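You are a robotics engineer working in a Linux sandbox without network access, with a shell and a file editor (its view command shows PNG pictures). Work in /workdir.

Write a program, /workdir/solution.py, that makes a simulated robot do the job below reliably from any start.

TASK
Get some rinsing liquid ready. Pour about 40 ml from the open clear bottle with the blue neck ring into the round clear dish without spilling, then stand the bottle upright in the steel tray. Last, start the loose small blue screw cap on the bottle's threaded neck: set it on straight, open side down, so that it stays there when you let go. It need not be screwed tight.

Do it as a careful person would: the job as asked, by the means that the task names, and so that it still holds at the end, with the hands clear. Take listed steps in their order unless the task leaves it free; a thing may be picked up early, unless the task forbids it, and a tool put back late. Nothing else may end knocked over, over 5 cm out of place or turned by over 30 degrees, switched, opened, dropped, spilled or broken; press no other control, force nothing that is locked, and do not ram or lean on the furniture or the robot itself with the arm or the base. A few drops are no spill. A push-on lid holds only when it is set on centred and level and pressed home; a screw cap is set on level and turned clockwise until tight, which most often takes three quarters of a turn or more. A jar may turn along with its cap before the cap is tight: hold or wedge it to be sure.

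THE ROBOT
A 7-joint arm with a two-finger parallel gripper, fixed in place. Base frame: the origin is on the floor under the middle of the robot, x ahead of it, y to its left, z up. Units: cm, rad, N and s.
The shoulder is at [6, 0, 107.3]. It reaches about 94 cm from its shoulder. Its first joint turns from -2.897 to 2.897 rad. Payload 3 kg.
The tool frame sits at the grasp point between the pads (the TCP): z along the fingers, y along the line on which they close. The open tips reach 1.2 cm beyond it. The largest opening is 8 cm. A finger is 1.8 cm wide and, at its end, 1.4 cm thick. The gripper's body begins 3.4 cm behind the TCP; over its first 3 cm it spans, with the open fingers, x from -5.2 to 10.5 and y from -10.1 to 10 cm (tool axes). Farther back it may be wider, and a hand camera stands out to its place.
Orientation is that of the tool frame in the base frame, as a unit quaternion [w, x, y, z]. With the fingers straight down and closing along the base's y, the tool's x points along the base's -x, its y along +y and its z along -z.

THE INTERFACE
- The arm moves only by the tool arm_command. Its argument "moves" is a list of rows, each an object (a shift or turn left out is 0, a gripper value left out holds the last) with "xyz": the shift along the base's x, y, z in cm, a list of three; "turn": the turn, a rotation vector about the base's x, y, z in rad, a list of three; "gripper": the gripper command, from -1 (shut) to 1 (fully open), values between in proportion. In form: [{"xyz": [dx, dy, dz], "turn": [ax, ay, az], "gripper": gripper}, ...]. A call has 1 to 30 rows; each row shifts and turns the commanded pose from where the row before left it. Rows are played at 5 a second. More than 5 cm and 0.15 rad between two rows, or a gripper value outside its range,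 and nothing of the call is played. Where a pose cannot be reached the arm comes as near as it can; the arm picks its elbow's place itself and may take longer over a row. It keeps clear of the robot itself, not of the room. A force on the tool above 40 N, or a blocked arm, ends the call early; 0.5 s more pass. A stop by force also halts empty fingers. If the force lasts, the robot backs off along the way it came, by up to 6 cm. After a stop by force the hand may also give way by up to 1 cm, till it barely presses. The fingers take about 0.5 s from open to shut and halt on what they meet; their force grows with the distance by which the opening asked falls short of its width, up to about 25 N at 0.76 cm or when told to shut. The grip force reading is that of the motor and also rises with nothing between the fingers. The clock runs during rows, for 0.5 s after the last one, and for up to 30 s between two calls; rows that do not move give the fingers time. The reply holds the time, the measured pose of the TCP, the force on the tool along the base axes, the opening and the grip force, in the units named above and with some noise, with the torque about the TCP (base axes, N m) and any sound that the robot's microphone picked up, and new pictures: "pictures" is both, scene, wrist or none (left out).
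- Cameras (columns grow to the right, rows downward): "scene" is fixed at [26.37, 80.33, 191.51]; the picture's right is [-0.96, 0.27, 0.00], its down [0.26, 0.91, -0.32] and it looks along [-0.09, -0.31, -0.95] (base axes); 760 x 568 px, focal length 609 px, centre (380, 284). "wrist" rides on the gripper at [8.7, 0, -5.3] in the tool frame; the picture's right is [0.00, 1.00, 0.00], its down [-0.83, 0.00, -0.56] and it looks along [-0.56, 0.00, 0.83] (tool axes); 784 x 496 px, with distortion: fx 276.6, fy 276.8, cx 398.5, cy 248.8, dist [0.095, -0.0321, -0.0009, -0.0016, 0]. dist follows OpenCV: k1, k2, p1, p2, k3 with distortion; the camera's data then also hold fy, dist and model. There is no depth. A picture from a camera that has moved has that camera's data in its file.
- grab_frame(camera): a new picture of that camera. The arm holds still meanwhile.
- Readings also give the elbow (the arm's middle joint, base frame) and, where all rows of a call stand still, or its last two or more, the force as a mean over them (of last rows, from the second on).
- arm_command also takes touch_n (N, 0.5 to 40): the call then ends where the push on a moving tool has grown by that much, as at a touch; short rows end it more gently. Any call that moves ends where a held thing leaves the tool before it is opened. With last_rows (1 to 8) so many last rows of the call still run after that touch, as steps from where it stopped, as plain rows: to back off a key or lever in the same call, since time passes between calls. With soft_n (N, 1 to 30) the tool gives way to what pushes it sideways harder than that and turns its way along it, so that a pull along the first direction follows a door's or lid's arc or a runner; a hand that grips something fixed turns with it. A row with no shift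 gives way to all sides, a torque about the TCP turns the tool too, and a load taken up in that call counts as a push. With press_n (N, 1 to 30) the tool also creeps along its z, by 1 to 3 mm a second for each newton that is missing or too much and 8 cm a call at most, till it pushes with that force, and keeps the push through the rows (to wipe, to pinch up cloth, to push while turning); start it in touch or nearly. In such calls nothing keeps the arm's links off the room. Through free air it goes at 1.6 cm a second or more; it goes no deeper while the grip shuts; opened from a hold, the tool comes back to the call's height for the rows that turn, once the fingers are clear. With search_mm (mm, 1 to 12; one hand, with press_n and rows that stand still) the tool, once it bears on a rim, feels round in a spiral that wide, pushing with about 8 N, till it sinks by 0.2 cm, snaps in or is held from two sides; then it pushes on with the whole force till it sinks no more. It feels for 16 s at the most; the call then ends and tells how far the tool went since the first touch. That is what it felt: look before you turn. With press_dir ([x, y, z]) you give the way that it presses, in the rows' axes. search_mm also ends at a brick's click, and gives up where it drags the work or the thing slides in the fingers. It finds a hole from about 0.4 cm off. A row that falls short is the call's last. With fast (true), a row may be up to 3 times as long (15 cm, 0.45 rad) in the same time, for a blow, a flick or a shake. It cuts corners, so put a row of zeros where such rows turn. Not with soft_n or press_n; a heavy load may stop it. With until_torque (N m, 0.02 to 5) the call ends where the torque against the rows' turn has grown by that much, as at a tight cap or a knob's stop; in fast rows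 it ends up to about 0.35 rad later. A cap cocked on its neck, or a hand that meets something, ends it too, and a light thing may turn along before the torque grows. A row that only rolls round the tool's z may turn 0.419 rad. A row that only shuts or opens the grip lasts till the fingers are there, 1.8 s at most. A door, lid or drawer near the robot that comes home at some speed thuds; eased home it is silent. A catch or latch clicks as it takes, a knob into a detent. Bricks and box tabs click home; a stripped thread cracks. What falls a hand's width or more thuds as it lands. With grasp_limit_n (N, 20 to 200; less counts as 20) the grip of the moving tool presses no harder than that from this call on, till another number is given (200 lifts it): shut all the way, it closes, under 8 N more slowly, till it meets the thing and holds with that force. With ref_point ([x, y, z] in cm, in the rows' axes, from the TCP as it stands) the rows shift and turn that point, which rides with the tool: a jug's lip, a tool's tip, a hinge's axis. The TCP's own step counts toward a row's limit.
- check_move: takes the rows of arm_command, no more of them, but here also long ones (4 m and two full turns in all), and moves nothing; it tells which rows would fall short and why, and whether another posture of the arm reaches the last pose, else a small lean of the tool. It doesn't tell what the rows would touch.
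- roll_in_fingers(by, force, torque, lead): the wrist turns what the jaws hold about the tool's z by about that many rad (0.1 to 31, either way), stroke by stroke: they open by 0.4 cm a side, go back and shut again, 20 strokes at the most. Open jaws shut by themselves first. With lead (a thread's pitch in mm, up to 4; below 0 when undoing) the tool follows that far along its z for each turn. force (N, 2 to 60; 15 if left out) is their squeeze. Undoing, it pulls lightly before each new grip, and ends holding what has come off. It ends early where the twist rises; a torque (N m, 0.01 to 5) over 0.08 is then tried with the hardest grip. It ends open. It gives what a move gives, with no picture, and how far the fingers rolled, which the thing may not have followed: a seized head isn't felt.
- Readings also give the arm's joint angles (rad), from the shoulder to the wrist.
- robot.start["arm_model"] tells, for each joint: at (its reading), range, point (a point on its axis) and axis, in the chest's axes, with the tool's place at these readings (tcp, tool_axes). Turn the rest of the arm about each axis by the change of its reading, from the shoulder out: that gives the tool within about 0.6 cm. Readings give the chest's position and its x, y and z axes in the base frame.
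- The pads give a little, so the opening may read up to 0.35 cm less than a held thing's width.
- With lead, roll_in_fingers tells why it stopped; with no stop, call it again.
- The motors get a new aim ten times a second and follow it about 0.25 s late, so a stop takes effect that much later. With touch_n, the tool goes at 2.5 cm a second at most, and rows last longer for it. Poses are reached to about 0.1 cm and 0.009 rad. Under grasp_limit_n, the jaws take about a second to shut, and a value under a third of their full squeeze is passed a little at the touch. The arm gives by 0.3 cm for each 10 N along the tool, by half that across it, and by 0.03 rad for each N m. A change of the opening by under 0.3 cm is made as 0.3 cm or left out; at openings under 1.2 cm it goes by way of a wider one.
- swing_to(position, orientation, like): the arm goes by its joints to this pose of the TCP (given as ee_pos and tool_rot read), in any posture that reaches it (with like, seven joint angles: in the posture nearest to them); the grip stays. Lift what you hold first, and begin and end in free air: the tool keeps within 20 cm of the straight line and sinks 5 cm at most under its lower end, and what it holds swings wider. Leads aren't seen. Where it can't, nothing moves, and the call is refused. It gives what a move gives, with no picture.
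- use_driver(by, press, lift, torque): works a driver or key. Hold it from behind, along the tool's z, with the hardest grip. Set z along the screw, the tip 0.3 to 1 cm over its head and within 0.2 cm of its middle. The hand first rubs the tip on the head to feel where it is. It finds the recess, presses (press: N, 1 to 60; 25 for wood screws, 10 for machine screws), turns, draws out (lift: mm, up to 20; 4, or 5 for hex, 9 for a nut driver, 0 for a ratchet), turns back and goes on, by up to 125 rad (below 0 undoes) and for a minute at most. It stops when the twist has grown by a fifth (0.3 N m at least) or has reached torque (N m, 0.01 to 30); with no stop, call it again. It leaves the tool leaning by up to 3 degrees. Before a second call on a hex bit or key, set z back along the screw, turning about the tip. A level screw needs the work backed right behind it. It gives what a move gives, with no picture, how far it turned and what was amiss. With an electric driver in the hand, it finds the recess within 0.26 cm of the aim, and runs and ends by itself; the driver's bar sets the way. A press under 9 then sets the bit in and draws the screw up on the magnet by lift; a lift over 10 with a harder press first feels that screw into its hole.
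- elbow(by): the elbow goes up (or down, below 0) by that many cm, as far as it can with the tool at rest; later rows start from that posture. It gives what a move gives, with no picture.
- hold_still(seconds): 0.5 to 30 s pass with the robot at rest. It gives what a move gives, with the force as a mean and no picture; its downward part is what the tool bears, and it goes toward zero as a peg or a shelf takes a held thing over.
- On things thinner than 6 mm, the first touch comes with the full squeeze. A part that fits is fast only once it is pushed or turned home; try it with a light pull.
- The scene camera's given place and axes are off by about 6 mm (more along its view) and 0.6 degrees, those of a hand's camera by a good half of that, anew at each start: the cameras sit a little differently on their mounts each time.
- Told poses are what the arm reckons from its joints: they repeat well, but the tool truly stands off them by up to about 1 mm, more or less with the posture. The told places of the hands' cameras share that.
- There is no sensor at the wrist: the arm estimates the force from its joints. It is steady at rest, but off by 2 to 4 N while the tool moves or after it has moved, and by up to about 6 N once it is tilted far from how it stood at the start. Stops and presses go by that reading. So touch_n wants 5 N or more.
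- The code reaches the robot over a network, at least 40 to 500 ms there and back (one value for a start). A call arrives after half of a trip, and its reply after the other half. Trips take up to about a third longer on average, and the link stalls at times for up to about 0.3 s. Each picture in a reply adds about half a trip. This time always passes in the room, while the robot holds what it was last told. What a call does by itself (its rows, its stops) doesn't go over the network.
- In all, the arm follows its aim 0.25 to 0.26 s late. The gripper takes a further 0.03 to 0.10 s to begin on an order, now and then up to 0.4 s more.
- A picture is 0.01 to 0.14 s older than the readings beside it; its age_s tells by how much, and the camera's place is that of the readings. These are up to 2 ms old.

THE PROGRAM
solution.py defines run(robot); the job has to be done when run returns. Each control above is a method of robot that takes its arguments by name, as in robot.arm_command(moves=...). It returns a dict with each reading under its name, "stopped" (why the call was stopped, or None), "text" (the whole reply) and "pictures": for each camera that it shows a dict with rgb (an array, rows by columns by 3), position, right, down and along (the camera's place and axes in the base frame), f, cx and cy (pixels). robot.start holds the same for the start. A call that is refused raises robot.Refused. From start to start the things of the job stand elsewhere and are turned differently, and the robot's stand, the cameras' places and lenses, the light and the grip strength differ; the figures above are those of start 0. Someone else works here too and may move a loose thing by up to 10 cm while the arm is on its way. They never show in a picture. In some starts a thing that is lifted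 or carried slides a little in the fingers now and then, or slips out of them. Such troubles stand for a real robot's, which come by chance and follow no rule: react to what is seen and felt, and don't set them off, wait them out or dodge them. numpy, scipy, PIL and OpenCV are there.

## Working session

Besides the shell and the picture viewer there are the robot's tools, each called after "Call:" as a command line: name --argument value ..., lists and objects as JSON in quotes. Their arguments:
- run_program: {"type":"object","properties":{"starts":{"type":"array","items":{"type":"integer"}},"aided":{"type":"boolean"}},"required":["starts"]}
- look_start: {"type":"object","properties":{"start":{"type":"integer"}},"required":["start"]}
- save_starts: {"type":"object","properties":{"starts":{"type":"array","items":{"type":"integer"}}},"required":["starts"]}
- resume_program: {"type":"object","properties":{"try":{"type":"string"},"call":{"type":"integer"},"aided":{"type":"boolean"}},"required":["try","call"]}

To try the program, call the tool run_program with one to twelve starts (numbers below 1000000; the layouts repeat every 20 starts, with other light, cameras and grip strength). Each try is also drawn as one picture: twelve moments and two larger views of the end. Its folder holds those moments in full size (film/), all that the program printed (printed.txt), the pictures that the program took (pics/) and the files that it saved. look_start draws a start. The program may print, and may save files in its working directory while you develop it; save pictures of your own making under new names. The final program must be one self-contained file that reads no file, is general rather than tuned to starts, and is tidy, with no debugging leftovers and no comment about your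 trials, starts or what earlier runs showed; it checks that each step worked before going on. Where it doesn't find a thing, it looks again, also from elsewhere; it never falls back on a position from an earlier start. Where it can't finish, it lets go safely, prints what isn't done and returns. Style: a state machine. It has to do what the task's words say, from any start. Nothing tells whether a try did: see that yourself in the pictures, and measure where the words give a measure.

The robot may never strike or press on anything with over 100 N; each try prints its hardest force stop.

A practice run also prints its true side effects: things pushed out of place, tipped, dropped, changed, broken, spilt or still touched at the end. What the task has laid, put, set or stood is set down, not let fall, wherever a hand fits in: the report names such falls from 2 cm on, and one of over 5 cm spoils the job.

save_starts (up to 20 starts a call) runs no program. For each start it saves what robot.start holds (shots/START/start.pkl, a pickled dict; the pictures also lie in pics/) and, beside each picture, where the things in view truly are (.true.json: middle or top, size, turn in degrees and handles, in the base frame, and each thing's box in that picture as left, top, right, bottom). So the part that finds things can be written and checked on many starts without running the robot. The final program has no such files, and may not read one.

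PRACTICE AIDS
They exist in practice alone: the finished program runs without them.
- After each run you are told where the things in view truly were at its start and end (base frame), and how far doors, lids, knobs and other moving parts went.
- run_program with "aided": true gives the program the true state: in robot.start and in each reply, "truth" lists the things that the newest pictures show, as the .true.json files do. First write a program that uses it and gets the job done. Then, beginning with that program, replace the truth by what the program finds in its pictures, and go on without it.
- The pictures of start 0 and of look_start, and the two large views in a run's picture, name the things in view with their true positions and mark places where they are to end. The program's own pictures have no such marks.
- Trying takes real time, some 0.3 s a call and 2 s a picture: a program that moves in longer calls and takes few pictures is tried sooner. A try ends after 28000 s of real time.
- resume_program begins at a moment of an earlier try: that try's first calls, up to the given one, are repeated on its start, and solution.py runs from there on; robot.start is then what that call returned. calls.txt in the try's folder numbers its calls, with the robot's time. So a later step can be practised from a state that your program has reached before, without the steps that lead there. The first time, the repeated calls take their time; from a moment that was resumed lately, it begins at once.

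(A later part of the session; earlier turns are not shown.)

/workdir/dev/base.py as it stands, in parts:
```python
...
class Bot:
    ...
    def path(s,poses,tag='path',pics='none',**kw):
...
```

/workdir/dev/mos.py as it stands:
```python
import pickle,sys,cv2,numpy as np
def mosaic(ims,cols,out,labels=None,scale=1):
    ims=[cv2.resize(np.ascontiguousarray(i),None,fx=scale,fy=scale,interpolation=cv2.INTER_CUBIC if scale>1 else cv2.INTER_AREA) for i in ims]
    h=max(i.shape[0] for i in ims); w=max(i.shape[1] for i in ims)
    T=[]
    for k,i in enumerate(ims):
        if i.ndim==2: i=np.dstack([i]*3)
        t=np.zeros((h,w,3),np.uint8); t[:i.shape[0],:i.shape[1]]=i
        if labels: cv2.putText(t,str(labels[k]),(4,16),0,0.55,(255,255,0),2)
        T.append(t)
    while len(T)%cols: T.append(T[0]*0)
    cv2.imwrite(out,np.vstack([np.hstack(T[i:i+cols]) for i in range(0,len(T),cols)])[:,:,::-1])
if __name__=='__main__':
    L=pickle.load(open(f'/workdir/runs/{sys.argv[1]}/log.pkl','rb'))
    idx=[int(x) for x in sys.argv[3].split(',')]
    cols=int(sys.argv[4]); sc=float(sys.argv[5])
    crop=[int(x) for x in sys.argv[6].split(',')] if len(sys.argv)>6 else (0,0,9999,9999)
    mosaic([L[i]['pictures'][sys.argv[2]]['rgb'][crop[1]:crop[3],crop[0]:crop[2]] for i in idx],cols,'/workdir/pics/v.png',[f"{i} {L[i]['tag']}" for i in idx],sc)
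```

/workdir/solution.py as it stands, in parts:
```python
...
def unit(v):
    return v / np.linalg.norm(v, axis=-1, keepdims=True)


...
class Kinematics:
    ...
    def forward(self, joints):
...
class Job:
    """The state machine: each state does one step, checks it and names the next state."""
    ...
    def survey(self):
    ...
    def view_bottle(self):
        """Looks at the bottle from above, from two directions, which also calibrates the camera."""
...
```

Call:
run_program --starts '[0,1,2,3,4,5]' --aided true

```text
start 0: the program ran to its end; ended at 4 s after 2 calls; force stops 0; side effects: none; picture: runs/009_start0/film.png
truly, at the start (base frame, cm): alcohol bottle middle [26.5, 78.0, 93.4], turned -134.0 degrees; rinsing dish middle [44.3, 67.2, 88.0], turned -74.0 degrees; steel parts tray top [-1.6, 65.6, 86.3], turned 97.0 degrees; lid middle [12.0, 65.0, 86.8], turned 0.0 degrees
truly, at the end (base frame, cm): alcohol bottle middle [26.5, 78.0, 93.4], turned -134.0 degrees; rinsing dish middle [44.3, 67.2, 88.0], turned -74.0 degrees; steel parts tray top [-1.6, 65.6, 86.3], turned 97.0 degrees; lid middle [12.0, 65.0, 86.8], turned 0.0 degrees
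0 s: survey
0 s: view_bottle
    merits {-1.0: np.float64(0.49775811631815864), 1.0: np.float64(0.41116348530859353)}
  trouble: it found no way there; nothing moved
0 s: recover
NOT done: pour 40 ml into the dish
NOT done: stand the bottle in the tray
NOT done: start the cap on the neck

start 1: the program ran to its end; ended at 115 s after 87 calls; force stops 0; side effects: none; picture: runs/009_start1/film.png
truly, at the start (base frame, cm): alcohol bottle middle [43.9, 50.8, 93.4], turned -153.0 degrees; rinsing dish middle [55.6, 60.9, 88.0], turned -102.0 degrees; steel parts tray top [12.3, 65.2, 86.3], turned 14.0 degrees; lid middle [12.0, 55.0, 86.8], turned 0.0 degrees; steel parts tray middle [12.3, 65.2, 87.1], turned 16.0 degrees; marker pen middle [-5.5, 73.5, 86.9], turned 4.0 degrees; green circuit board middle [10.0, 76.0, 86.7], turned 5.0 degrees; aluminium work block middle [-5.0, 81.0, 87.0], turned 20.0 degrees; wire splice middle [23.0, 75.5, 86.3], turned -5.0 degrees
truly, at the end (base frame, cm): alcohol bottle middle [14.5, 65.1, 93.8], turned -141.0 degrees; rinsing dish middle [55.6, 60.9, 88.0], turned -102.0 degrees; lid middle [13.9, 65.1, 101.4], turned 34.0 degrees; steel parts tray middle [12.3, 65.2, 87.1], turned 16.0 degrees; green circuit board middle [10.0, 76.0, 86.7], turned 5.0 degrees; wire splice middle [23.0, 75.5, 86.3], turned -5.0 degrees; marker pen middle [-5.5, 73.5, 86.9], turned 4.0 degrees; blue circuit board middle [10.0, 87.0, 86.7], turned 12.0 degrees; aluminium work block middle [-5.0, 81.0, 87.0], turned 20.0 degrees; red circuit board middle [21.0, 90.0, 86.7], turned -8.0 degrees; precision screwdriver middle [38.5, 82.1, 86.8], turned -104.0 degrees; precision screwdriver middle [-1.7,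 88.5, 86.8], turned -66.0 degrees; cell charger button middle [12.8, 97.5, 88.2], slid to -0.0 (shut 0.0, open 0.2); insulating tape middle [33.0, 92.0, 86.9], turned 0.0 degrees
truly, parts that move: cell tester button slides from 0 (shut) to 2 (open) mm: -0 at the start, -0 to -0 on the way, -0 at the end; alcohol spray bottle trigger turns from 0 (shut) to 20 (open) degrees: -0 at the start, -0 to -0 on the way, -0 at the end; hot air gun switch turns from -12 (shut) to 12 (open) degrees: -12 at the start, -12 to -12 on the way, -12 at the end; cell charger button slides from 0 (shut) to 2 (open) mm: -0 at the start, -0 to -0 on the way, -0 at the end
the tool changed by as much as was asked; the commanded pose now lies on the row's line, as far along as the tool got [0.018 0.018 0.591] [-0.2, 0.1, 0.3]
    set down True [0.04  0.07  0.092]
    see bottle [14.007 64.995 86.414] score 1.00 err [ 0.007 -0.005  0.014] [ 0.205  0.201  0.215 -0.002  0.004  0.006]
    standing level (5.340000000000003, 0.7470185160636902)
    see bottle [13.998 64.988 86.408] score 1.00 err [-0.002 -0.012  0.008] [ 0.207  0.207  0.217 -0.002  0.004  0.006]
    standing level (5.380000000000003, 0.47413697838783264)
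    see tray [12.38  65.122 86.043] score 0.62 err [ 0.08  -0.078  0.043] 
68 s: view_cap
    cap plan (np.float64(0.4736401224401701), np.float64(-1.1518405937221055), np.float64(1.5707963267948966))
    see cap [11.928 55.059 86.043] score 1.00 err [-0.072  0.059  0.043] 
74 s: grasp_cap
    see cap [11.92  54.973 86.043] score 1.00 err [-0.08  -0.027  0.043] 
    free fit [11.82  55.207 85.573]
    see cap [11.943 54.926 86.043] score 1.00 err [-0.057 -0.074  0.043] 
    free fit [11.836 55.164 85.738]
    see cap [11.937 54.918 86.043] score 1.00 err [-0.063 -0.082  0.043] 
    free fit [11.825 55.174 85.796]
    cap in hand [-0.064 -0.     1.517] [-0.33   0.044  1.619] 2.91 17.1
    cap in hand [-0.064 -0.     1.517] None 2.91 16.5
86 s: view_neck
    see bottle [13.994 65.001 86.543] score 1.00 err [-0.006  0.001  0.143] [ 0.207  0.207  0.217 -0.002  0.004  0.006]
    see bottle [13.969 65.031 86.407] score 1.00 err [-0.031  0.031  0.007] [ 0.207  0.222  0.221 -0.001  0.004  0.006]
    see bottle [13.998 64.987 86.444] score 1.00 err [-0.002 -0.013  0.044] [ 0.194  0.221  0.215 -0.001  0.004  0.007]
    see bottle [14.027 64.977 86.458] score 1.00 err [ 0.027 -0.023  0.058] [ 0.177  0.212  0.212 -0.001  0.004  0.007]
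95 s: set_cap
    cap in hand [-0.064 -0.     1.517] [-0.412  0.22   1.58 ] 2.91 17.0
    depth [ 0.061 -0.022  0.205] [-0.2, 0.2, 1.4] 0
    depth [ 0.051 -0.012 -0.005] [0.8, -1.1, 1.1] 0
    depth [ 0.071 -0.022 -0.145] [1.0, -0.9, 1.2] 0
    depth [ 0.071 -0.012 -0.185] [0.7, -0.9, 4.2] 0
    depth [ 0.081 -0.022 -0.195] [1.1, -0.1, 7.0] 0
    depth [ 0.071  0.068 -0.205] [0.8, -1.0, 10.4] 0
    turn [ 0.051  0.048 -0.195] [-0.3, 1.0, 8.6] [0.01, -0.08, 0.05]
    turn [ 0.061  0.108 -0.225] [0.3, 1.1, 9.2] [0.08, 0.1, -0.03]
    turn [ 0.111  0.058 -0.225] [1.3, 2.3, 8.8] [0.0, -0.07, -0.13]
done: pour 40 ml into the dish
done: stand the bottle in the tray
NOT done: start the cap on the neck

start 2: the program ran to its end; ended at 187 s after 119 calls; force stops 0; side effects: none; picture: runs/009_start2/film.png
truly, at the start (base frame, cm): alcohol bottle middle [21.5, 57.6, 93.4], turned -85.0 degrees; rinsing dish middle [35.3, 57.3, 88.0], turned 81.0 degrees; steel parts tray top [14.6, 69.9, 86.3], turned 15.0 degrees; lid middle [7.0, 60.0, 86.8], turned 0.0 degrees; steel parts tray middle [14.6, 69.9, 87.1], turned 17.0 degrees
truly, at the end (base frame, cm): alcohol bottle middle [15.3, 68.8, 93.8], turned -96.0 degrees; rinsing dish middle [35.3, 57.3, 88.0], turned 81.0 degrees; lid middle [14.9, 68.8, 101.4], turned -6.0 degrees; steel parts tray middle [14.6, 69.9, 87.1], turned 17.0 degrees; wire splice middle [18.0, 80.5, 86.3], turned -5.0 degrees; green circuit board middle [5.0, 81.0, 86.7], turned 5.0 degrees; blue circuit board middle [5.0, 92.0, 86.7], turned 12.0 degrees; red circuit board middle [16.0, 95.0, 86.7], turned -8.0 degrees; marker pen middle [-10.5, 78.5, 86.9], turned 4.0 degrees; aluminium work block middle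 [-10.0, 86.0, 87.0], turned 20.0 degrees; cell charger button middle [7.8, 102.5, 88.2], slid to -0.0 (shut 0.0, open 0.2); precision screwdriver middle [-6.7, 93.5, 86.8], turned -66.0 degrees
truly, parts that move: cell tester button slides from 0 (shut) to 2 (open) mm: -0 at the start, -0 to -0 on the way, -0 at the end; cell charger button slides from 0 (shut) to 2 (open) mm: -0 at the start, -0 to -0 on the way, -0 at the end
 pose now lies on the row's line, as far along as the tool got
    touch stopped in row 4: the force on the tool changed by as much as was asked; the commanded pose now lies on the row's line, as far along as the tool got [0.05  0.001 0.608] [3.0, 0.9, 6.1]
    set down True [ 0.06  -0.007  0.108]
    see bottle [14.954 68.829 86.474] score 1.00 err [-0.146  0.029  0.074] [-0.026  0.068  0.558 -0.001 -0.001 -0.002]
    standing level (5.200000000000003, 0.6885422468185425)
    see bottle [14.952 68.833 86.461] score 1.00 err [-0.148  0.033  0.061] [-0.027  0.075  0.559 -0.    -0.001 -0.002]
    standing level (5.080000000000003, 0.4332774579524994)
    see tray [14.694 69.975 86.079] score 0.62 err [0.094 0.075 0.079] 
142 s: view_cap
    cap plan (np.float64(0.49982006122008504), np.float64(0.24692258129944533), np.float64(1.5707963267948966))
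    see cap [ 6.647 60.019 86.079] score 0.67 err [-0.353  0.019  0.079] 
148 s: grasp_cap
    see cap [ 6.782 60.037 86.079] score 1.00 err [-0.218  0.037  0.079] 
    free fit [ 6.524 59.97  85.559]
    see cap [ 6.802 60.026 86.079] score 0.99 err [-0.198  0.026  0.079] 
    free fit [ 6.551 59.954 85.758]
    see cap [ 6.838 60.045 86.079] score 0.92 err [-0.162  0.045  0.079] 
    free fit [ 6.58  59.962 85.832]
    cap in hand [0.023 0.    1.501] [-0.203 -0.01   1.628] 2.9 19.4
    cap in hand [0.023 0.    1.501] [-0.138 -0.079  1.589] 2.9 19.2
160 s: view_neck
    see bottle [14.945 68.835 86.623] score 1.00 err [-0.155  0.035  0.223] [-0.027  0.075  0.559 -0.    -0.001 -0.002]
    see bottle [14.903 68.833 86.47 ] score 1.00 err [-0.197  0.033  0.07 ] [-0.025  0.092  0.564  0.001 -0.001 -0.001]
    see bottle [14.949 68.831 86.51 ] score 1.00 err [-0.151  0.031  0.11 ] [-0.034  0.088  0.556  0.001 -0.    -0.001]
    see bottle [14.931 68.834 86.489] score 1.00 err [-0.169  0.034  0.089] [-0.037  0.093  0.563  0.001 -0.    -0.001]
169 s: set_cap
    cap in hand [0.023 0.    1.501] [-0.256 -0.127  1.788] 2.87 18.5
    depth [-0.034 -0.042  0.22 ] [-0.1, -1.3, 1.2] 0
    depth [-0.044 -0.032  0.06 ] [0.7, -1.2, 3.0] 0
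    depth [-0.034 -0.012  0.05 ] [0.7, -1.7, 6.9] 0
    depth [-0.014 -0.002  0.04 ] [0.8, -1.8, 8.6] 0
    turn [0.016 0.098 0.04 ] [1.7, 0.4, 10.4] [0.06, 0.13, 0.12]
    turn [0.026 0.078 0.06 ] [0.0, 0.7, 8.0] [-0.08, -0.18, 0.09]
    turn [0.036 0.128 0.07 ] [1.7, 0.4, 9.8] [0.0, 0.07, 0.01]
done: pour 40 ml into the dish
done: stand the bottle in the tray
NOT done: start the cap on the neck

start 3: the program ran to its end; ended at 141 s after 92 calls; force stops 0; side effects: none; picture: runs/009_start3/film.png
truly, at the start (base frame, cm): alcohol bottle middle [65.5, 18.9, 93.4], turned 174.0 degrees; rinsing dish middle [74.7, 8.6, 88.0], turned -79.0 degrees; steel parts tray top [32.2, 42.9, 86.3], turned -34.0 degrees; lid middle [47.4, 30.4, 86.8], turned -45.0 degrees; steel parts tray middle [32.2, 42.9, 87.1], turned -32.0 degrees
truly, at the end (base frame, cm): alcohol bottle middle [32.3, 43.3, 93.8], turned -145.0 degrees; rinsing dish middle [74.7, 8.6, 88.0], turned -78.0 degrees; lid middle [32.3, 43.3, 101.0], turned -7.0 degrees; steel parts tray middle [32.2, 42.9, 87.1], turned -32.0 degrees; marker pen middle [48.1, 55.9, 86.9], turned -41.0 degrees; aluminium work block middle [53.7, 60.8, 87.0], turned -25.0 degrees; green circuit board middle [60.8, 46.7, 86.7], turned -40.0 degrees; medium sleeve bundle middle [22.3, 76.8, 87.5], turned -21.0 degrees; precision screwdriver middle [61.4, 63.8, 86.8], turned -111.0 degrees
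truly, parts that move: cell tester button slides from 0 (shut) to 2 (open) mm: -0 at the start, -0 to -0 on the way, -0 at the end; carton lid turns from 0 (shut) to 120 (open) degrees: -0 at the start, -0 to -0 on the way, -0 at the end
w's line, as far along as the tool got
    touch stopped in row 4: the force on the tool changed by as much as was asked; the commanded pose now lies on the row's line, as far along as the tool got [-0.036  0.035  0.661] [-2.3, 3.9, 2.1]
    set down True [-0.016  0.019  0.161]
    see bottle [32.142 43.263 86.435] score 1.00 err [-0.158 -0.037  0.035] [ 0.287 -0.042  0.103  0.001  0.001 -0.   ]
    standing level (5.180000000000003, 0.5456998348236084)
    see bottle [32.119 43.255 86.425] score 1.00 err [-0.181 -0.045  0.025] [ 0.292 -0.03   0.108  0.002  0.001  0.   ]
    standing level (5.620000000000003, 0.40540093183517456)
    see tray [31.989 42.795 86.035] score 0.69 err [-0.211 -0.105  0.035] 
91 s: view_cap
    cap plan (np.float64(0.49982006122008504), np.float64(-0.6736012865303911), np.float64(1.5707963267948966))
    see cap [47.092 30.376 86.035] score 0.93 err [-0.308 -0.024  0.035] 
97 s: grasp_cap
    see cap [47.17  30.314 86.035] score 1.00 err [-0.23  -0.086  0.035] 
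    free fit [46.943 30.509 85.488]
    see cap [47.187 30.292 86.035] score 0.97 err [-0.213 -0.108  0.035] 
    free fit [46.96  30.483 85.68 ]
    see cap [47.234 30.311 86.035] score 0.89 err [-0.166 -0.089  0.035] 
    free fit [46.996 30.497 85.772]
    cap in hand [0.028 0.    1.475] [-0.259  0.12   1.709] 2.9 18.4
    cap in hand [0.028 0.    1.475] [-0.254  0.08   1.7  ] 2.9 18.0
110 s: view_neck
    see bottle [32.162 43.18  86.496] score 1.00 err [-0.138 -0.12   0.096] [ 0.292 -0.03   0.108  0.002  0.001  0.   ]
    see bottle [32.119 43.206 86.373] score 1.00 err [-0.181 -0.094 -0.027] [ 0.293 -0.025  0.109  0.002  0.001  0.   ]
    see bottle [32.112 43.223 86.359] score 1.00 err [-0.188 -0.077 -0.041] [ 0.29  -0.015  0.123  0.003  0.001 -0.   ]
    see bottle [32.131 43.238 86.376] score 1.00 err [-0.169 -0.062 -0.024] [ 0.273 -0.008  0.137  0.003  0.001 -0.   ]
121 s: set_cap
    cap in hand [0.028 0.    1.475] [-0.212 -0.061  1.691] 2.9 18.7
    depth [-0.073  0.023  0.149] [-0.8, -0.5, 1.5] 0
    depth [-0.053  0.013  0.009] [-1.2, -0.5, 2.5] 0
    depth [-0.033  0.033 -0.001] [-1.3, -1.0, 5.7] 0
    depth [-0.003  0.083 -0.041] [-1.4, -1.5, 9.9] 0
    turn [-0.053  0.023 -0.461] [-1.7, -0.4, -0.5] [0.15, 0.01, 0.21]
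    turn [-0.023  0.003 -0.461] [-0.7, -0.6, 0.0] [0.08, 0.07, 0.07]
    turn [-0.053  0.023 -0.471] [-0.9, -1.5, -0.6] [0.32, 0.03, -0.14]
done: pour 40 ml into the dish
done: stand the bottle in the tray
NOT done: start the cap on the neck

start 4: the program ran to its end; ended at 2 s after 2 calls; force stops 0; side effects: none; picture: runs/009_start4/film.png
truly, at the start (base frame, cm): alcohol bottle middle [16.0, 70.5, 93.4], turned 170.0 degrees; rinsing dish middle [37.3, 69.0, 88.0], turned 149.0 degrees; steel parts tray top [1.8, 68.6, 86.3], turned 3.0 degrees; lid middle [7.0, 60.0, 86.8], turned 0.0 degrees
truly, at the end (base frame, cm): alcohol bottle middle [16.0, 70.5, 93.4], turned 170.0 degrees; rinsing dish middle [37.3, 69.0, 88.0], turned 149.0 degrees; steel parts tray top [1.8, 68.6, 86.3], turned 3.0 degrees; lid middle [7.0, 60.0, 86.8], turned 0.0 degrees
0 s: survey
0 s: view_bottle
    merits {-1.0: np.float64(0.3945321180841694), 1.0: np.float64(0.4643670509010237)}
  trouble: it found no way there; nothing moved
0 s: recover
NOT done: pour 40 ml into the dish
NOT done: stand the bottle in the tray
NOT done: start the cap on the neck

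start 5: the program ran to its end; ended at 33 s after 19 calls; force stops 0; side effects: alcohol is still touched; picture: runs/009_start5/film.png
truly, at the start (base frame, cm): alcohol bottle middle [24.2, 73.8, 93.4], turned 51.0 degrees; rinsing dish middle [52.5, 67.3, 88.0], turned 122.0 degrees; steel parts tray top [1.3, 65.0, 86.3], turned -66.0 degrees; lid middle [12.0, 60.0, 86.8], turned 0.0 degrees; steel parts tray middle [1.3, 65.0, 87.1], turned -64.0 degrees
truly, at the end (base frame, cm): alcohol bottle middle [42.8, 68.1, 93.6], turned 45.0 degrees; rinsing dish middle [52.5, 67.3, 88.0], turned 122.0 degrees; steel parts tray top [1.3, 65.0, 86.3], turned -66.0 degrees; lid middle [12.0, 60.0, 86.8], turned 0.0 degrees; precision screwdriver middle [38.5, 87.1, 86.8], turned -104.0 degrees; wire splice middle [23.0, 80.5, 86.3], turned -5.0 degrees; cell tester button middle [47.8, 93.5, 88.2], slid to -0.0 (shut 0.0, open 0.2); sponge middle [67.0, 83.0, 87.6]; cell tester middle [45.0, 97.0, 87.6], turned 0.0 degrees; insulating tape middle [33.0, 97.0, 86.9], turned 0.0 degrees; green circuit board middle [10.0, 81.0, 86.7], turned 5.0 degrees; red circuit board middle [21.0, 95.0, 86.7], turned -8.0 degrees; precision screwdriver middle [82.8, 78.6, 86.8], turned -87.0 degrees; steel parts tray middle [1.3, 65.0, 87.1], turned -64.0 degrees; blue circuit board middle [10.0, 92.0, 86.7], turned 12.0 degrees; rechargeable cell middle [29.8, 106.5, 86.7], turned 180.0 degrees
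truly, parts that move: cell charger button slides from 0 (shut) to 2 (open) mm: -0 at the start, -0 to -0 on the way, -0 at the end; cell tester button slides from 0 (shut) to 2 (open) mm: -0 at the start, -0 to -0 on the way, -0 at the end
0 s: survey
0 s: view_bottle
    merits {-1.0: np.float64(0.4900245789178781), 1.0: np.float64(0.25551912099146)}
    see bottle [23.826 73.97  86.   ] score 0.89 err [-0.374  0.17   0.   ] [0. 0. 0. 0. 0. 0.]
    see bottle [23.801 73.977 86.32 ] score 1.00 err [-0.399  0.177  0.32 ] [ 0.  0.  0. -0. -0.  0.]
    see bottle [23.782 73.954 85.919] score 1.00 err [-0.418  0.154 -0.081] [-0.     0.    -0.    -0.002  0.     0.   ]
    see bottle [24.149 73.915 85.847] score 1.00 err [-0.051  0.115 -0.153] [ 0.066 -0.357  0.016 -0.002  0.001  0.   ]
15 s: grasp_bottle
    see bottle [24.154 73.916 86.057] score 1.00 err [-0.046  0.116  0.057] [ 0.072 -0.367 -0.203 -0.002  0.001  0.   ]
    standing level (7.6200000000000045, 0.7604604959487915)
    see bottle [24.167 73.926 86.061] score 1.00 err [-0.033  0.126  0.061] [ 0.108 -0.4   -0.242 -0.003 -0.001  0.002]
    standing level (7.300000000000004, 0.7820566296577454)
    see bottle [24.171 73.929 86.068] score 1.00 err [-0.029  0.129  0.068] [ 0.104 -0.424 -0.277 -0.004 -0.001  0.002]
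    standing level (7.280000000000005, 0.8911575675010681)
    see tray [ 1.329 65.053 86.068] score 0.72 err [0.029 0.053 0.068] 
    see cap [12.02  60.079 86.068] score 0.85 err [0.02  0.079 0.068] 
    see cap [12.045 60.097 86.068] score 0.78 err [0.045 0.097 0.068] 
    see dish [52.943 67.464 86.068] score 0.71 err [0.443 0.164 0.068] 
    ring in hand [ 4.576 -0.17   0.055] lean [ 0.    -0.56  -2.133] 5.49
    level 7.320000000000005 0.8046004176139832
    ring in hand [ 4.543 -0.13   0.063] lean [ 0.    -0.67  -1.637] 5.49
30 s: go_to_dish
    merit 0.49613323129985826 -50.0
   !! call 19 stopped in row 10: the held thing left the tool; the commanded pose is now the measured one
  trouble: the arm stopped short: stopped in row 10: the held thing left the tool; the commanded pose is now the measured one
32 s: recover
NOT done: pour 40 ml into the dish
NOT done: stand the bottle in the tray
NOT done: start the cap on the neck
```

View /workdir/runs/009_start5/film.png

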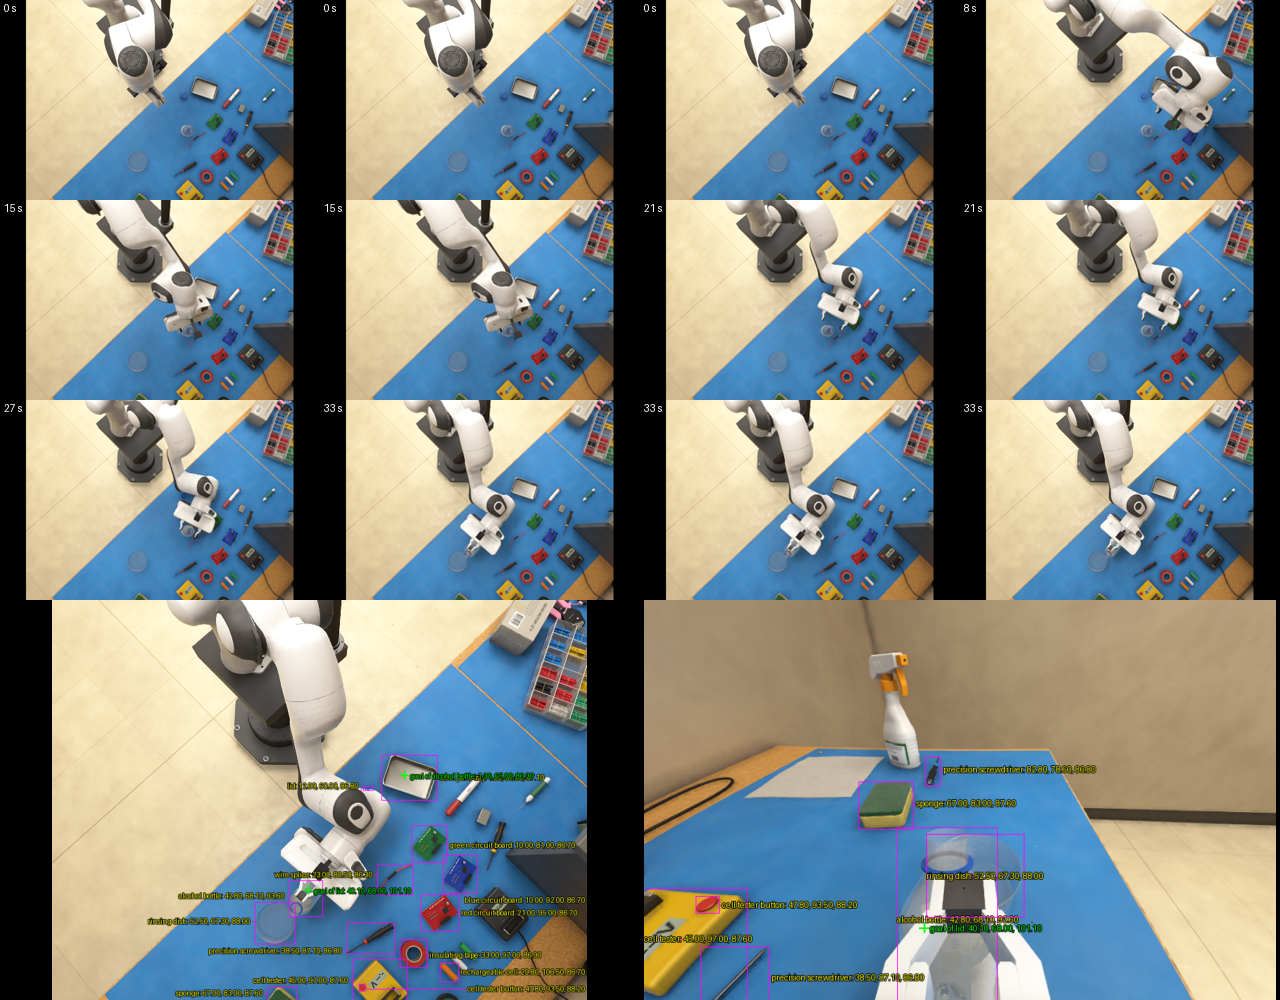

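```bash
cd /workdir/dev; for s in 1 2 3; do echo == $s; grep -E "DOSE|level|poured|trouble|!!|ring in" ../runs/009_start$s/printed.txt | cut -c1-150; done; python3 - <<'E'
import pickle
L=pickle.load(open('/workdir/runs/009_start5/log.pkl','rb'))
for i in (15,17,19): print(i,L[i]['tag'],L[i]['text'])
print(L[19]['kw'])
E
```

```text
== 1
    standing level (7.300000000000004, 0.9779946804046631)
    standing level (7.260000000000005, 0.9732223153114319)
    standing level (7.360000000000005, 0.8788578510284424)
    ring in hand [4.623 0.27  0.031] lean [ 0.    -0.185  3.347] 5.54
    level 7.180000000000005 0.7452666759490967
    ring in hand [4.553 0.241 0.121] lean [ 0.    -1.315  3.032] 5.54
    ring in hand [4.556 0.232 0.097] lean [ 0.    -1.007  2.911] 5.54
    level 7.340000000000005 0.6836289167404175
  0.0 ml poured so far
    ring in hand [ 4.664  0.241 -0.009] lean [-0.     0.309  2.953] 5.54
    ring in hand [ 4.78   0.229 -0.194] lean [-0.     2.512  2.743] 5.54
    ring in hand [4.656 0.265 0.046] lean [ 0.    -0.365  3.26 ] 5.5
    level 5.440000000000003 0.41215094923973083
    DOSE tilt 85.28 reached 85.21 from 7.34 aim 5.93 got 5.44
  40.4 ml poured so far
    ring in hand [4.524 0.245 0.06 ] lean [ 0.    -0.549  3.097] 5.5
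    level 5.460000000000003 0.4523545503616333
   !! call 35 stopped in row 12: the force on the tool changed by as much as was asked; the commanded pose now lies on the row's line, as far along as
   !! call 36 stopped in row 5: the force on the tool changed by as much as was asked; the commanded pose now lies on the row's line, as far along as 
    standing level (5.340000000000003, 0.7470185160636902)
    standing level (5.380000000000003, 0.47413697838783264)
== 2
    standing level (7.320000000000005, 0.8740899562835693)
    standing level (7.280000000000005, 0.9365056157112122)
    standing level (7.280000000000005, 0.8544799089431763)
    ring in hand [ 4.545 -0.069  0.023] lean [ 0.    -0.339 -0.873] 5.38
    level 7.300000000000004 0.8693755269050598
    ring in hand [ 4.507 -0.082  0.024] lean [ 0.    -0.366 -1.041] 5.38
    ring in hand [ 4.557 -0.053  0.017] lean [ 0.    -0.267 -0.664] 5.41
    level 7.280000000000005 0.821458101272583
  0.0 ml poured so far
    ring in hand [ 4.403 -0.048  0.028] lean [ 0.    -0.427 -0.627] 5.38
    ring in hand [ 4.36  -0.06   0.067] lean [ 0.    -0.936 -0.786] 5.38
    ring in hand [ 4.535 -0.02   0.007] lean [ 0.    -0.149 -0.248] 5.38
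    level 5.840000000000003 0.8183866143226624
    DOSE tilt 85.42 reached 85.15 from 7.28 aim 5.87 got 5.84
  30.6 ml poured so far
    ring in hand [ 4.39  -0.039  0.073] lean [ 0.    -1.009 -0.505] 5.38
    ring in hand [ 4.348 -0.061  0.058] lean [ 0.    -0.825 -0.799] 5.38
    ring in hand [ 4.552 -0.024 -0.025] lean [ 0.     0.256 -0.306] 5.38
    level 5.520000000000003 0.8351487517356873
    DOSE tilt 86.21 reached 85.84 from 5.84 aim 5.40 got 5.52
  37.4 ml poured so far
    ring in hand [ 4.348 -0.007  0.096] lean [ 0.    -1.322 -0.092] 5.38
    ring in hand [ 4.351 -0.02   0.084] lean [ 0.    -1.168 -0.267] 5.38
    ring in hand [ 4.54  -0.025  0.035] lean [ 0.    -0.492 -0.319] 5.38
    level 5.740000000000004 0.6477301120758057
    DOSE tilt 86.14 reached 86.16 from 5.52 aim 5.40 got 5.74
  32.7 ml poured so far
    ring in hand [4.333 0.01  0.115] lean [ 0.    -1.58   0.131] 5.38
    ring in hand [ 4.335 -0.052  0.081] lean [ 0.    -1.128 -0.693] 5.38
    ring in hand [ 4.493 -0.016  0.073] lean [ 0.    -0.98  -0.203] 5.38
    level 5.620000000000003 0.6229766011238098
    DOSE tilt 86.98 reached 87.22 from 5.74 aim 5.40 got 5.62
  35.3 ml poured so far
    ring in hand [ 4.353 -0.038  0.075] lean [ 0.   -1.04 -0.5 ] 5.38
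    ring in hand [ 4.318 -0.021  0.102] lean [ 0.    -1.415 -0.275] 5.38
    ring in hand [ 4.497 -0.029  0.043] lean [ 0.    -0.604 -0.375] 5.38
    level 5.140000000000002 0.6832627058029175
    DOSE tilt 87.75 reached 88.05 from 5.62 aim 5.40 got 5.14
  45.4 ml poured so far
    ring in hand [ 4.506 -0.052  0.075] lean [ 0.    -1.012 -0.664] 5.38
    level 2.4400000000000004 0.7082378268241882
   !! call 71 stopped in row 11: the force on the tool changed by as much as was asked; the commanded pose now lies on the row's line, as far along as
   !! call 72 stopped in row 4: the force on the tool changed by as much as was asked; the commanded pose now lies on the row's line, as far along as 
    standing level (5.200000000000003, 0.6885422468185425)
    standing level (5.080000000000003, 0.4332774579524994)
== 3
    standing level (7.300000000000004, 0.8606655597686768)
    standing level (7.300000000000004, 0.9342535734176636)
    standing level (7.240000000000005, 0.844377875328064)
    ring in hand [ 4.581  0.184 -0.004] lean [-0.     0.229  2.294] 5.52
    level 7.180000000000005 0.8508729338645935
    ring in hand [4.591 0.149 0.06 ] lean [ 0.    -0.575  1.855] 5.52
    ring in hand [4.56  0.194 0.075] lean [ 0.    -0.763  2.43 ] 5.52
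    level 7.320000000000005 0.6712245941162109
  0.0 ml poured so far
    ring in hand [4.474 0.17  0.065] lean [ 0.    -0.646  2.18 ] 5.52
    ring in hand [4.477 0.174 0.031] lean [ 0.    -0.216  2.225] 5.52
    ring in hand [4.561 0.185 0.072] lean [ 0.    -0.732  2.319] 5.52
    level 6.080000000000004 0.6504039764404297
    DOSE tilt 85.32 reached 85.37 from 7.32 aim 5.91 got 6.08
  26.3 ml poured so far
    ring in hand [4.471 0.155 0.053] lean [ 0.    -0.493  1.99 ] 5.52
    ring in hand [4.512 0.188 0.037] lean [ 0.    -0.291  2.39 ] 5.5
    ring in hand [4.523 0.165 0.079] lean [ 0.    -0.823  2.091] 5.5
    level 5.320000000000003 0.6666354537010193
    DOSE tilt 86.90 reached 86.75 from 6.08 aim 5.44 got 5.32
  42.5 ml poured so far
    ring in hand [4.56  0.108 0.014] lean [ 0.    -0.003  1.353] 5.5
    level 5.180000000000003 0.5965414643287659
   !! call 44 stopped in row 11: the force on the tool changed by as much as was asked; the commanded pose now lies on the row's line, as far along as
   !! call 45 stopped in row 4: the force on the tool changed by as much as was asked; the commanded pose now lies on the row's line, as far along as 
    standing level (5.180000000000003, 0.5456998348236084)
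    standing level (5.620000000000003, 0.40540093183517456)
15 arm_command:grasp_bottle time_s: 26.9
ee_pos: [24.17, 73.9, 94.58]
tool_rot: [-0.12, 0.697, 0.119, 0.697]
ft_force: [-1.1, -0.5, -2.3]
mean force: [-1.0, -0.4, -2.22]
wrist_torque: [-0.09, -0.03, 0.21]
gripper_width: 5.49
gripper_force: 39.0
joint angles: [1.754, 0.841, -0.258, 1.543, -1.682, 1.21, -0.721]
elbow: [2.79, 28.8, 122.38]
joints allow a turn about the tool's z of: [2.793, -2.793]
chest position: [-0.01, -0.0, 107.3]
chest axes: [[1.0, 0.0, 0.0], [0.0, 1.0, 0.0], [0.0, 0.0, 1.0]]
17 arm_command:grasp_bottle time_s: 29.5
ee_pos: [24.14, 73.9, 99.57]
tool_rot: [-0.12, 0.697, 0.119, 0.697]
ft_force: [-0.9, -0.3, -1.2]
wrist_torque: [-0.19, 0.26, 0.18]
gripper_width: 5.49
gripper_force: 38.5
joint angles: [1.758, 0.744, -0.26, 1.58, -1.682, 1.203, -0.782]
elbow: [3.02, 27.21, 125.18]
joints allow a turn about the tool's z of: [2.793, -2.793]
chest position: [-0.01, -0.0, 107.3]
chest axes: [[1.0, 0.0, 0.0], [0.0, 1.0, 0.0], [0.0, 0.0, 1.0]]
19 arm_command:go_to_dish time_s: 32.5
ee_pos: [41.87, 66.92, 99.78]
tool_rot: [-0.046, 0.701, 0.025, 0.711]
ft_force: [-0.7, 1.2, -0.8]
wrist_torque: [-0.18, 0.03, 0.09]
gripper_width: 0.0
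gripper_force: 28.6
joint angles: [1.571, 0.747, -0.344, 1.597, -1.669, 1.166, -0.735]
elbow: [8.83, 27.21, 125.2]
joints allow a turn about the tool's z of: [2.793, -2.793]
chest position: [-0.01, -0.0, 107.3]
chest axes: [[1.0, -0.0001, 0.0], [0.0001, 1.0, 0.0], [0.0, 0.0, 1.0]]
stopped in row 10: the held thing left the tool; the commanded pose is now the measured one
{'moves': [{'xyz': [0.5820764093410347, -0.23124919874835825, 0.0076167608909543105], 'turn': [0.00095241756867065, -0.00016901383742724496, -0.007653985112113874]}, {'xyz': [1.1641528186820729, -0.4624983974967307, 0.01523352178189441], 'turn': [0.001904835137341299, -0.0003380276748544897, -0.015307970224227772]}, {'xyz': [1.7462292280231075, -0.6937475962451032, 0.02285028267284872], 'turn': [0.0028572527060119505, -0.0005070415122817348, -0.02296195533634166]}, {'xyz': [2.3283056373641458, -0.9249967949934614, 0.03046704356380303], 'turn': [0.0038096702746826003, -0.0006760553497089796, -0.030615940448455534]}, {'xyz': [2.328305637364142, -0.9249967949934614, 0.03046704356380303], 'turn': [0.0038096702746826, -0.0006760553497089803, -0.030615940448455514]}, {'xyz': [2.3283056373641458, -0.9249967949934614, 0.03046704356378882], 'turn': [0.0038096702746826, -0.0006760553497089793, -0.030615940448455486]}, {'xyz': [2.3283056373641458, -0.9249967949934614, 0.03046704356380303], 'turn': [0.0038096702746825977, -0.000676055349708979, -0.030615940448455514]}, {'xyz': [2.3283056373641386, -0.9249967949934614, 0.03046704356380303], 'turn': [0.0038096702746825964, -0.0006760553497089797, -0.030615940448455486]}, {'xyz': [1.746229228023111, -0.693747596245089, 0.02285028267284872], 'turn': [0.0028572527060119544, -0.000507041512281735, -0.022961955336341686]}, {'xyz': [1.1641528186820764, -0.46249839749674493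, 0.01523352178189441], 'turn': [0.0019048351373412969, -0.00033802767485449024, -0.015307970224227705]}, {'xyz': [0.5820764093410347, -0.23124919874835825, 0.0076167608909543105], 'turn': [0.0009524175686706496, -0.00016901383742724506, -0.007653985112113905]}], 'pictures': 'none'}
```

```bash
cd /workdir/dev; python3 - <<'E'
import pickle
for s in (1,2,3):
    L=pickle.load(open(f'/workdir/runs/009_start{s}/log.pkl','rb'))
    print(s,[(i,l['tag'].split(':')[-1]) for i,l in enumerate(L) if 'wrist' in l.get('pictures',{})])
E
python3 mos.py 009_start2 wrist 16,21,30,39,48,57,66,69 4 1.9 300,290,500,496
```

```text
1 [(0, 'start'), (3, 'view_bottle'), (5, 'view_bottle'), (7, 'view_bottle'), (9, 'grasp_bottle'), (11, 'grasp_bottle'), (13, 'grasp_bottle'), (16, 'grasp_bottle'), (18, 'grasp_bottle'), (21, 'go_to_dish'), (23, 'pour'), (27, 'pour'), (30, 'pour'), (33, 'stand_bottle'), (39, 'stand_bottle'), (41, 'stand_bottle'), (44, 'view_cap'), (46, 'grasp_cap'), (48, 'grasp_cap'), (50, 'grasp_cap'), (52, 'grasp_cap'), (54, 'grasp_cap'), (56, 'view_neck'), (58, 'view_neck'), (60, 'view_neck'), (62, 'view_neck'), (63, 'set_cap'), (67, 'set_cap'), (69, 'set_cap'), (71, 'set_cap'), (73, 'set_cap'), (75, 'set_cap'), (77, 'set_cap'), (81, 'set_cap'), (83, 'set_cap'), (85, 'set_cap'), (87, 'set_cap')]
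2 [(0, 'start'), (3, 'view_bottle'), (5, 'view_bottle'), (7, 'view_bottle'), (9, 'grasp_bottle'), (11, 'grasp_bottle'), (13, 'grasp_bottle'), (16, 'grasp_bottle'), (18, 'grasp_bottle'), (21, 'go_to_dish'), (23, 'pour'), (27, 'pour'), (30, 'pour'), (32, 'pour'), (36, 'pour'), (39, 'pour'), (41, 'pour'), (45, 'pour'), (48, 'pour'), (50, 'pour'), (54, 'pour'), (57, 'pour'), (59, 'pour'), (63, 'pour'), (66, 'pour'), (69, 'stand_bottle'), (75, 'stand_bottle'), (77, 'stand_bottle'), (80, 'view_cap'), (82, 'grasp_cap'), (84, 'grasp_cap'), (86, 'grasp_cap'), (88, 'grasp_cap'), (90, 'grasp_cap'), (92, 'view_neck'), (94, 'view_neck'), (96, 'view_neck'), (98, 'view_neck'), (99, 'set_cap'), (103, 'set_cap'), (105, 'set_cap'), (107, 'set_cap'), (109, 'set_cap'), (113, 'set_cap'), (115, 'set_cap'), (117, 'set_cap'), (119, 'set_cap')]
3 [(0, 'start'), (3, 'view_bottle'), (5, 'view_bottle'), (7, 'view_bottle'), (9, 'grasp_bottle'), (11, 'grasp_bottle'), (13, 'grasp_bottle'), (16, 'grasp_bottle'), (18, 'grasp_bottle'), (21, 'go_to_dish'), (23, 'pour'), (27, 'pour'), (30, 'pour'), (32, 'pour'), (36, 'pour'), (39, 'pour'), (42, 'stand_bottle'), (48, 'stand_bottle'), (50, 'stand_bottle'), (53, 'view_cap'), (55, 'grasp_cap'), (57, 'grasp_cap'), (59, 'grasp_cap'), (61, 'grasp_cap'), (63, 'grasp_cap'), (65, 'view_neck'), (67, 'view_neck'), (69, 'view_neck'), (71, 'view_neck'), (72, 'set_cap'), (76, 'set_cap'), (78, 'set_cap'), (80, 'set_cap'), (82, 'set_cap'), (86, 'set_cap'), (88, 'set_cap'), (90, 'set_cap'), (92, 'set_cap')]
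```

View /workdir/pics/v.png

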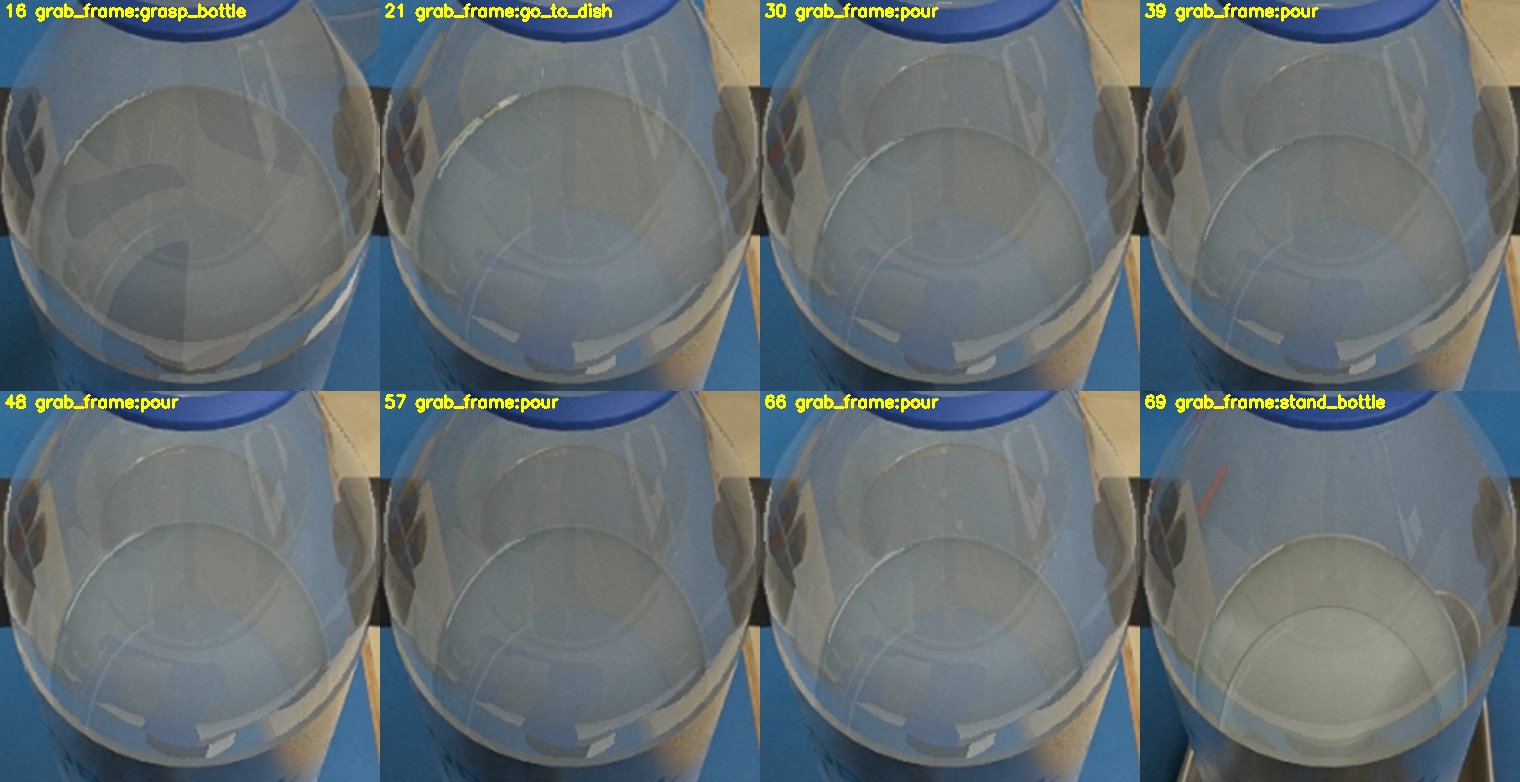

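```bash
cd /workdir/dev; cat > t9.py <<'E'
import pickle,sys,numpy as np
sys.path.insert(0,'..')
from solution import *
np.set_printoptions(precision=2,suppress=True,linewidth=170)
class R:
    class Refused(Exception): pass
    def __init__(s,st): s.start=st
    def grab_frame(s,camera): return {'pictures':s.start['pictures']}
    def arm_command(s,**k): return dict(s.start,stopped=None)
    def swing_to(s,position,orientation,like):
        s.sw=(position,like); raise s.Refused()
for k in range(20):
    st=pickle.load(open(f'../shots/{k}/start.pkl','rb'))
    r=R(st); j=Job(r); j.rise=lambda h:None
    import io,contextlib
    with contextlib.redirect_stdout(io.StringIO()):
        try: j.survey(); j.view_bottle()
        except R.Refused: pass
        except Trouble as t: r.sw=None; err=t
    if r.sw is None: print(k,err); continue
    a=np.array(st['joint angles']); b=np.array(r.sw[1])
    P=np.array([j.model.forward(a+t*(b-a))[0].position for t in np.linspace(0,1,21)])
    d=unit(P[-1]-P[0]); off=np.linalg.norm(np.cross(P-P[0],d),axis=1)
    print(k,j.side,a,b,'bow %.1f sink %.1f minz %.1f'%(off.max(),min(P[0,2],P[-1,2])-P[:,2].min(),P[:,2].min()))
E
python3 t9.py
```

```text
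0 -1.0 [ 0.92 -0.78  0.73  2.05  0.49  1.7   1.56] [ 1.51  0.69  0.    0.96 -0.61  1.32 -1.78] bow 11.9 sink 0.0 minz 116.0
1 -1.0 [ 0.76 -0.29  0.76  2.01  0.2   1.34  1.45] [ 1.22  0.62 -0.02  0.98 -0.51  1.89 -1.04] bow 4.9 sink 0.0 minz 116.0
2 -1.0 [ 1.14 -0.32  0.03  2.09  0.01  1.38  1.17] [ 1.58  0.46 -0.01  1.23 -0.5   1.82 -0.98] bow 2.2 sink 0.0 minz 116.0
3 -1.0 [ 0.57 -0.39  0.06  2.1   0.02  1.44  0.63] [ 0.6   0.58 -0.02  1.05 -0.51  1.87 -1.02] bow 2.7 sink 0.0 minz 116.0
4 -1.0 [ 1.19 -0.56  0.76  2.16  0.38  1.42  1.81] [ 1.69  0.56 -0.01  1.12 -0.61  1.53 -1.44] bow 7.4 sink 0.0 minz 116.0
5 -1.0 [ 1.14 -0.1   0.02  1.87  0.    1.38  1.16] [ 1.57  0.61 -0.01  1.07 -0.62  1.42 -1.6 ] bow 2.9 sink 0.0 minz 116.0
6 -1.0 [ 1.28 -0.32 -0.07  2.1  -0.02  1.35  1.22] [ 0.76  0.36  0.    1.37 -0.5   1.78 -0.95] bow 3.4 sink 0.0 minz 116.0
7 -1.0 [ 1.19 -0.31  0.03  2.03  0.01  1.42  1.22] [ 1.5   0.36  0.    1.38 -0.5   1.78 -0.95] bow 1.1 sink 0.0 minz 116.0
8 -1.0 [ 1.28 -0.07  0.01  1.77  0.    1.44  1.29] [ 1.48  0.51 -0.01  1.15 -0.51  1.84 -1.  ] bow 0.5 sink 0.0 minz 116.0
9 -1.0 [-0.05 -0.4  -0.06  2.01 -0.03  1.53 -0.11] [ 0.49  0.68 -0.02  0.94 -0.61  1.58 -1.48] bow 6.3 sink 0.0 minz 116.0
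10 -1.0 [ 0.78 -0.72 -0.02  2.44 -0.01  1.42  0.76] [ 1.4   0.23  0.02  1.55 -0.49  1.74 -0.91] bow 4.3 sink 0.0 minz 116.0
11 -1.0 [ 0.39 -0.7   0.07  2.3   0.05  1.54  0.44] [ 1.3   0.55 -0.01  1.12 -0.59  1.64 -1.29] bow 8.9 sink 0.0 minz 116.0
12 -1.0 [ 1.74 -0.25  0.22  1.87  0.05  1.51  1.95] [ 1.56  0.67 -0.02  0.95 -0.61  1.58 -1.48] bow 4.6 sink 0.0 minz 116.0
13 -1.0 [ 1.22 -0.43  0.4   2.14  0.17  1.41  1.56] [ 1.61  0.54 -0.02  1.11 -0.51  1.85 -1.01] bow 3.2 sink 0.0 minz 116.0
14 -1.0 [ 0.62 -0.35  0.03  2.02  0.01  1.47  0.64] [ 0.58  0.27  0.01  1.5  -0.49  1.75 -0.92] bow 0.7 sink 0.0 minz 116.0
15 -1.0 [ 0.77 -0.38  0.81  1.9   0.27  1.51  1.53] [ 1.67  0.52 -0.01  1.13 -0.51  1.84 -1.  ] bow 5.4 sink 0.0 minz 116.0
16 -1.0 [ 0.86 -0.33  0.03  2.11  0.01  1.36  0.89] [ 1.55  0.73 -0.04  0.82 -0.55  1.84 -1.22] bow 6.0 sink 0.0 minz 116.0
17 -1.0 [ 1.17 -0.14  0.02  1.8   0.    1.48  1.19] [ 1.62  0.68 -0.02  0.94 -0.61  1.58 -1.48] bow 3.3 sink 0.0 minz 116.0
18 -1.0 [ 1.59 -0.18  0.37  1.87  0.07  1.44  1.95] [ 1.44  0.29  0.01  1.48 -0.5   1.76 -0.92] bow 3.5 sink 0.0 minz 116.0
19 -1.0 [ 1.28 -0.29  0.03  1.93  0.01  1.5   1.31] [ 0.6   0.17  0.02  1.64 -0.49  1.73 -0.89] bow 4.9 sink 0.0 minz 116.0
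```

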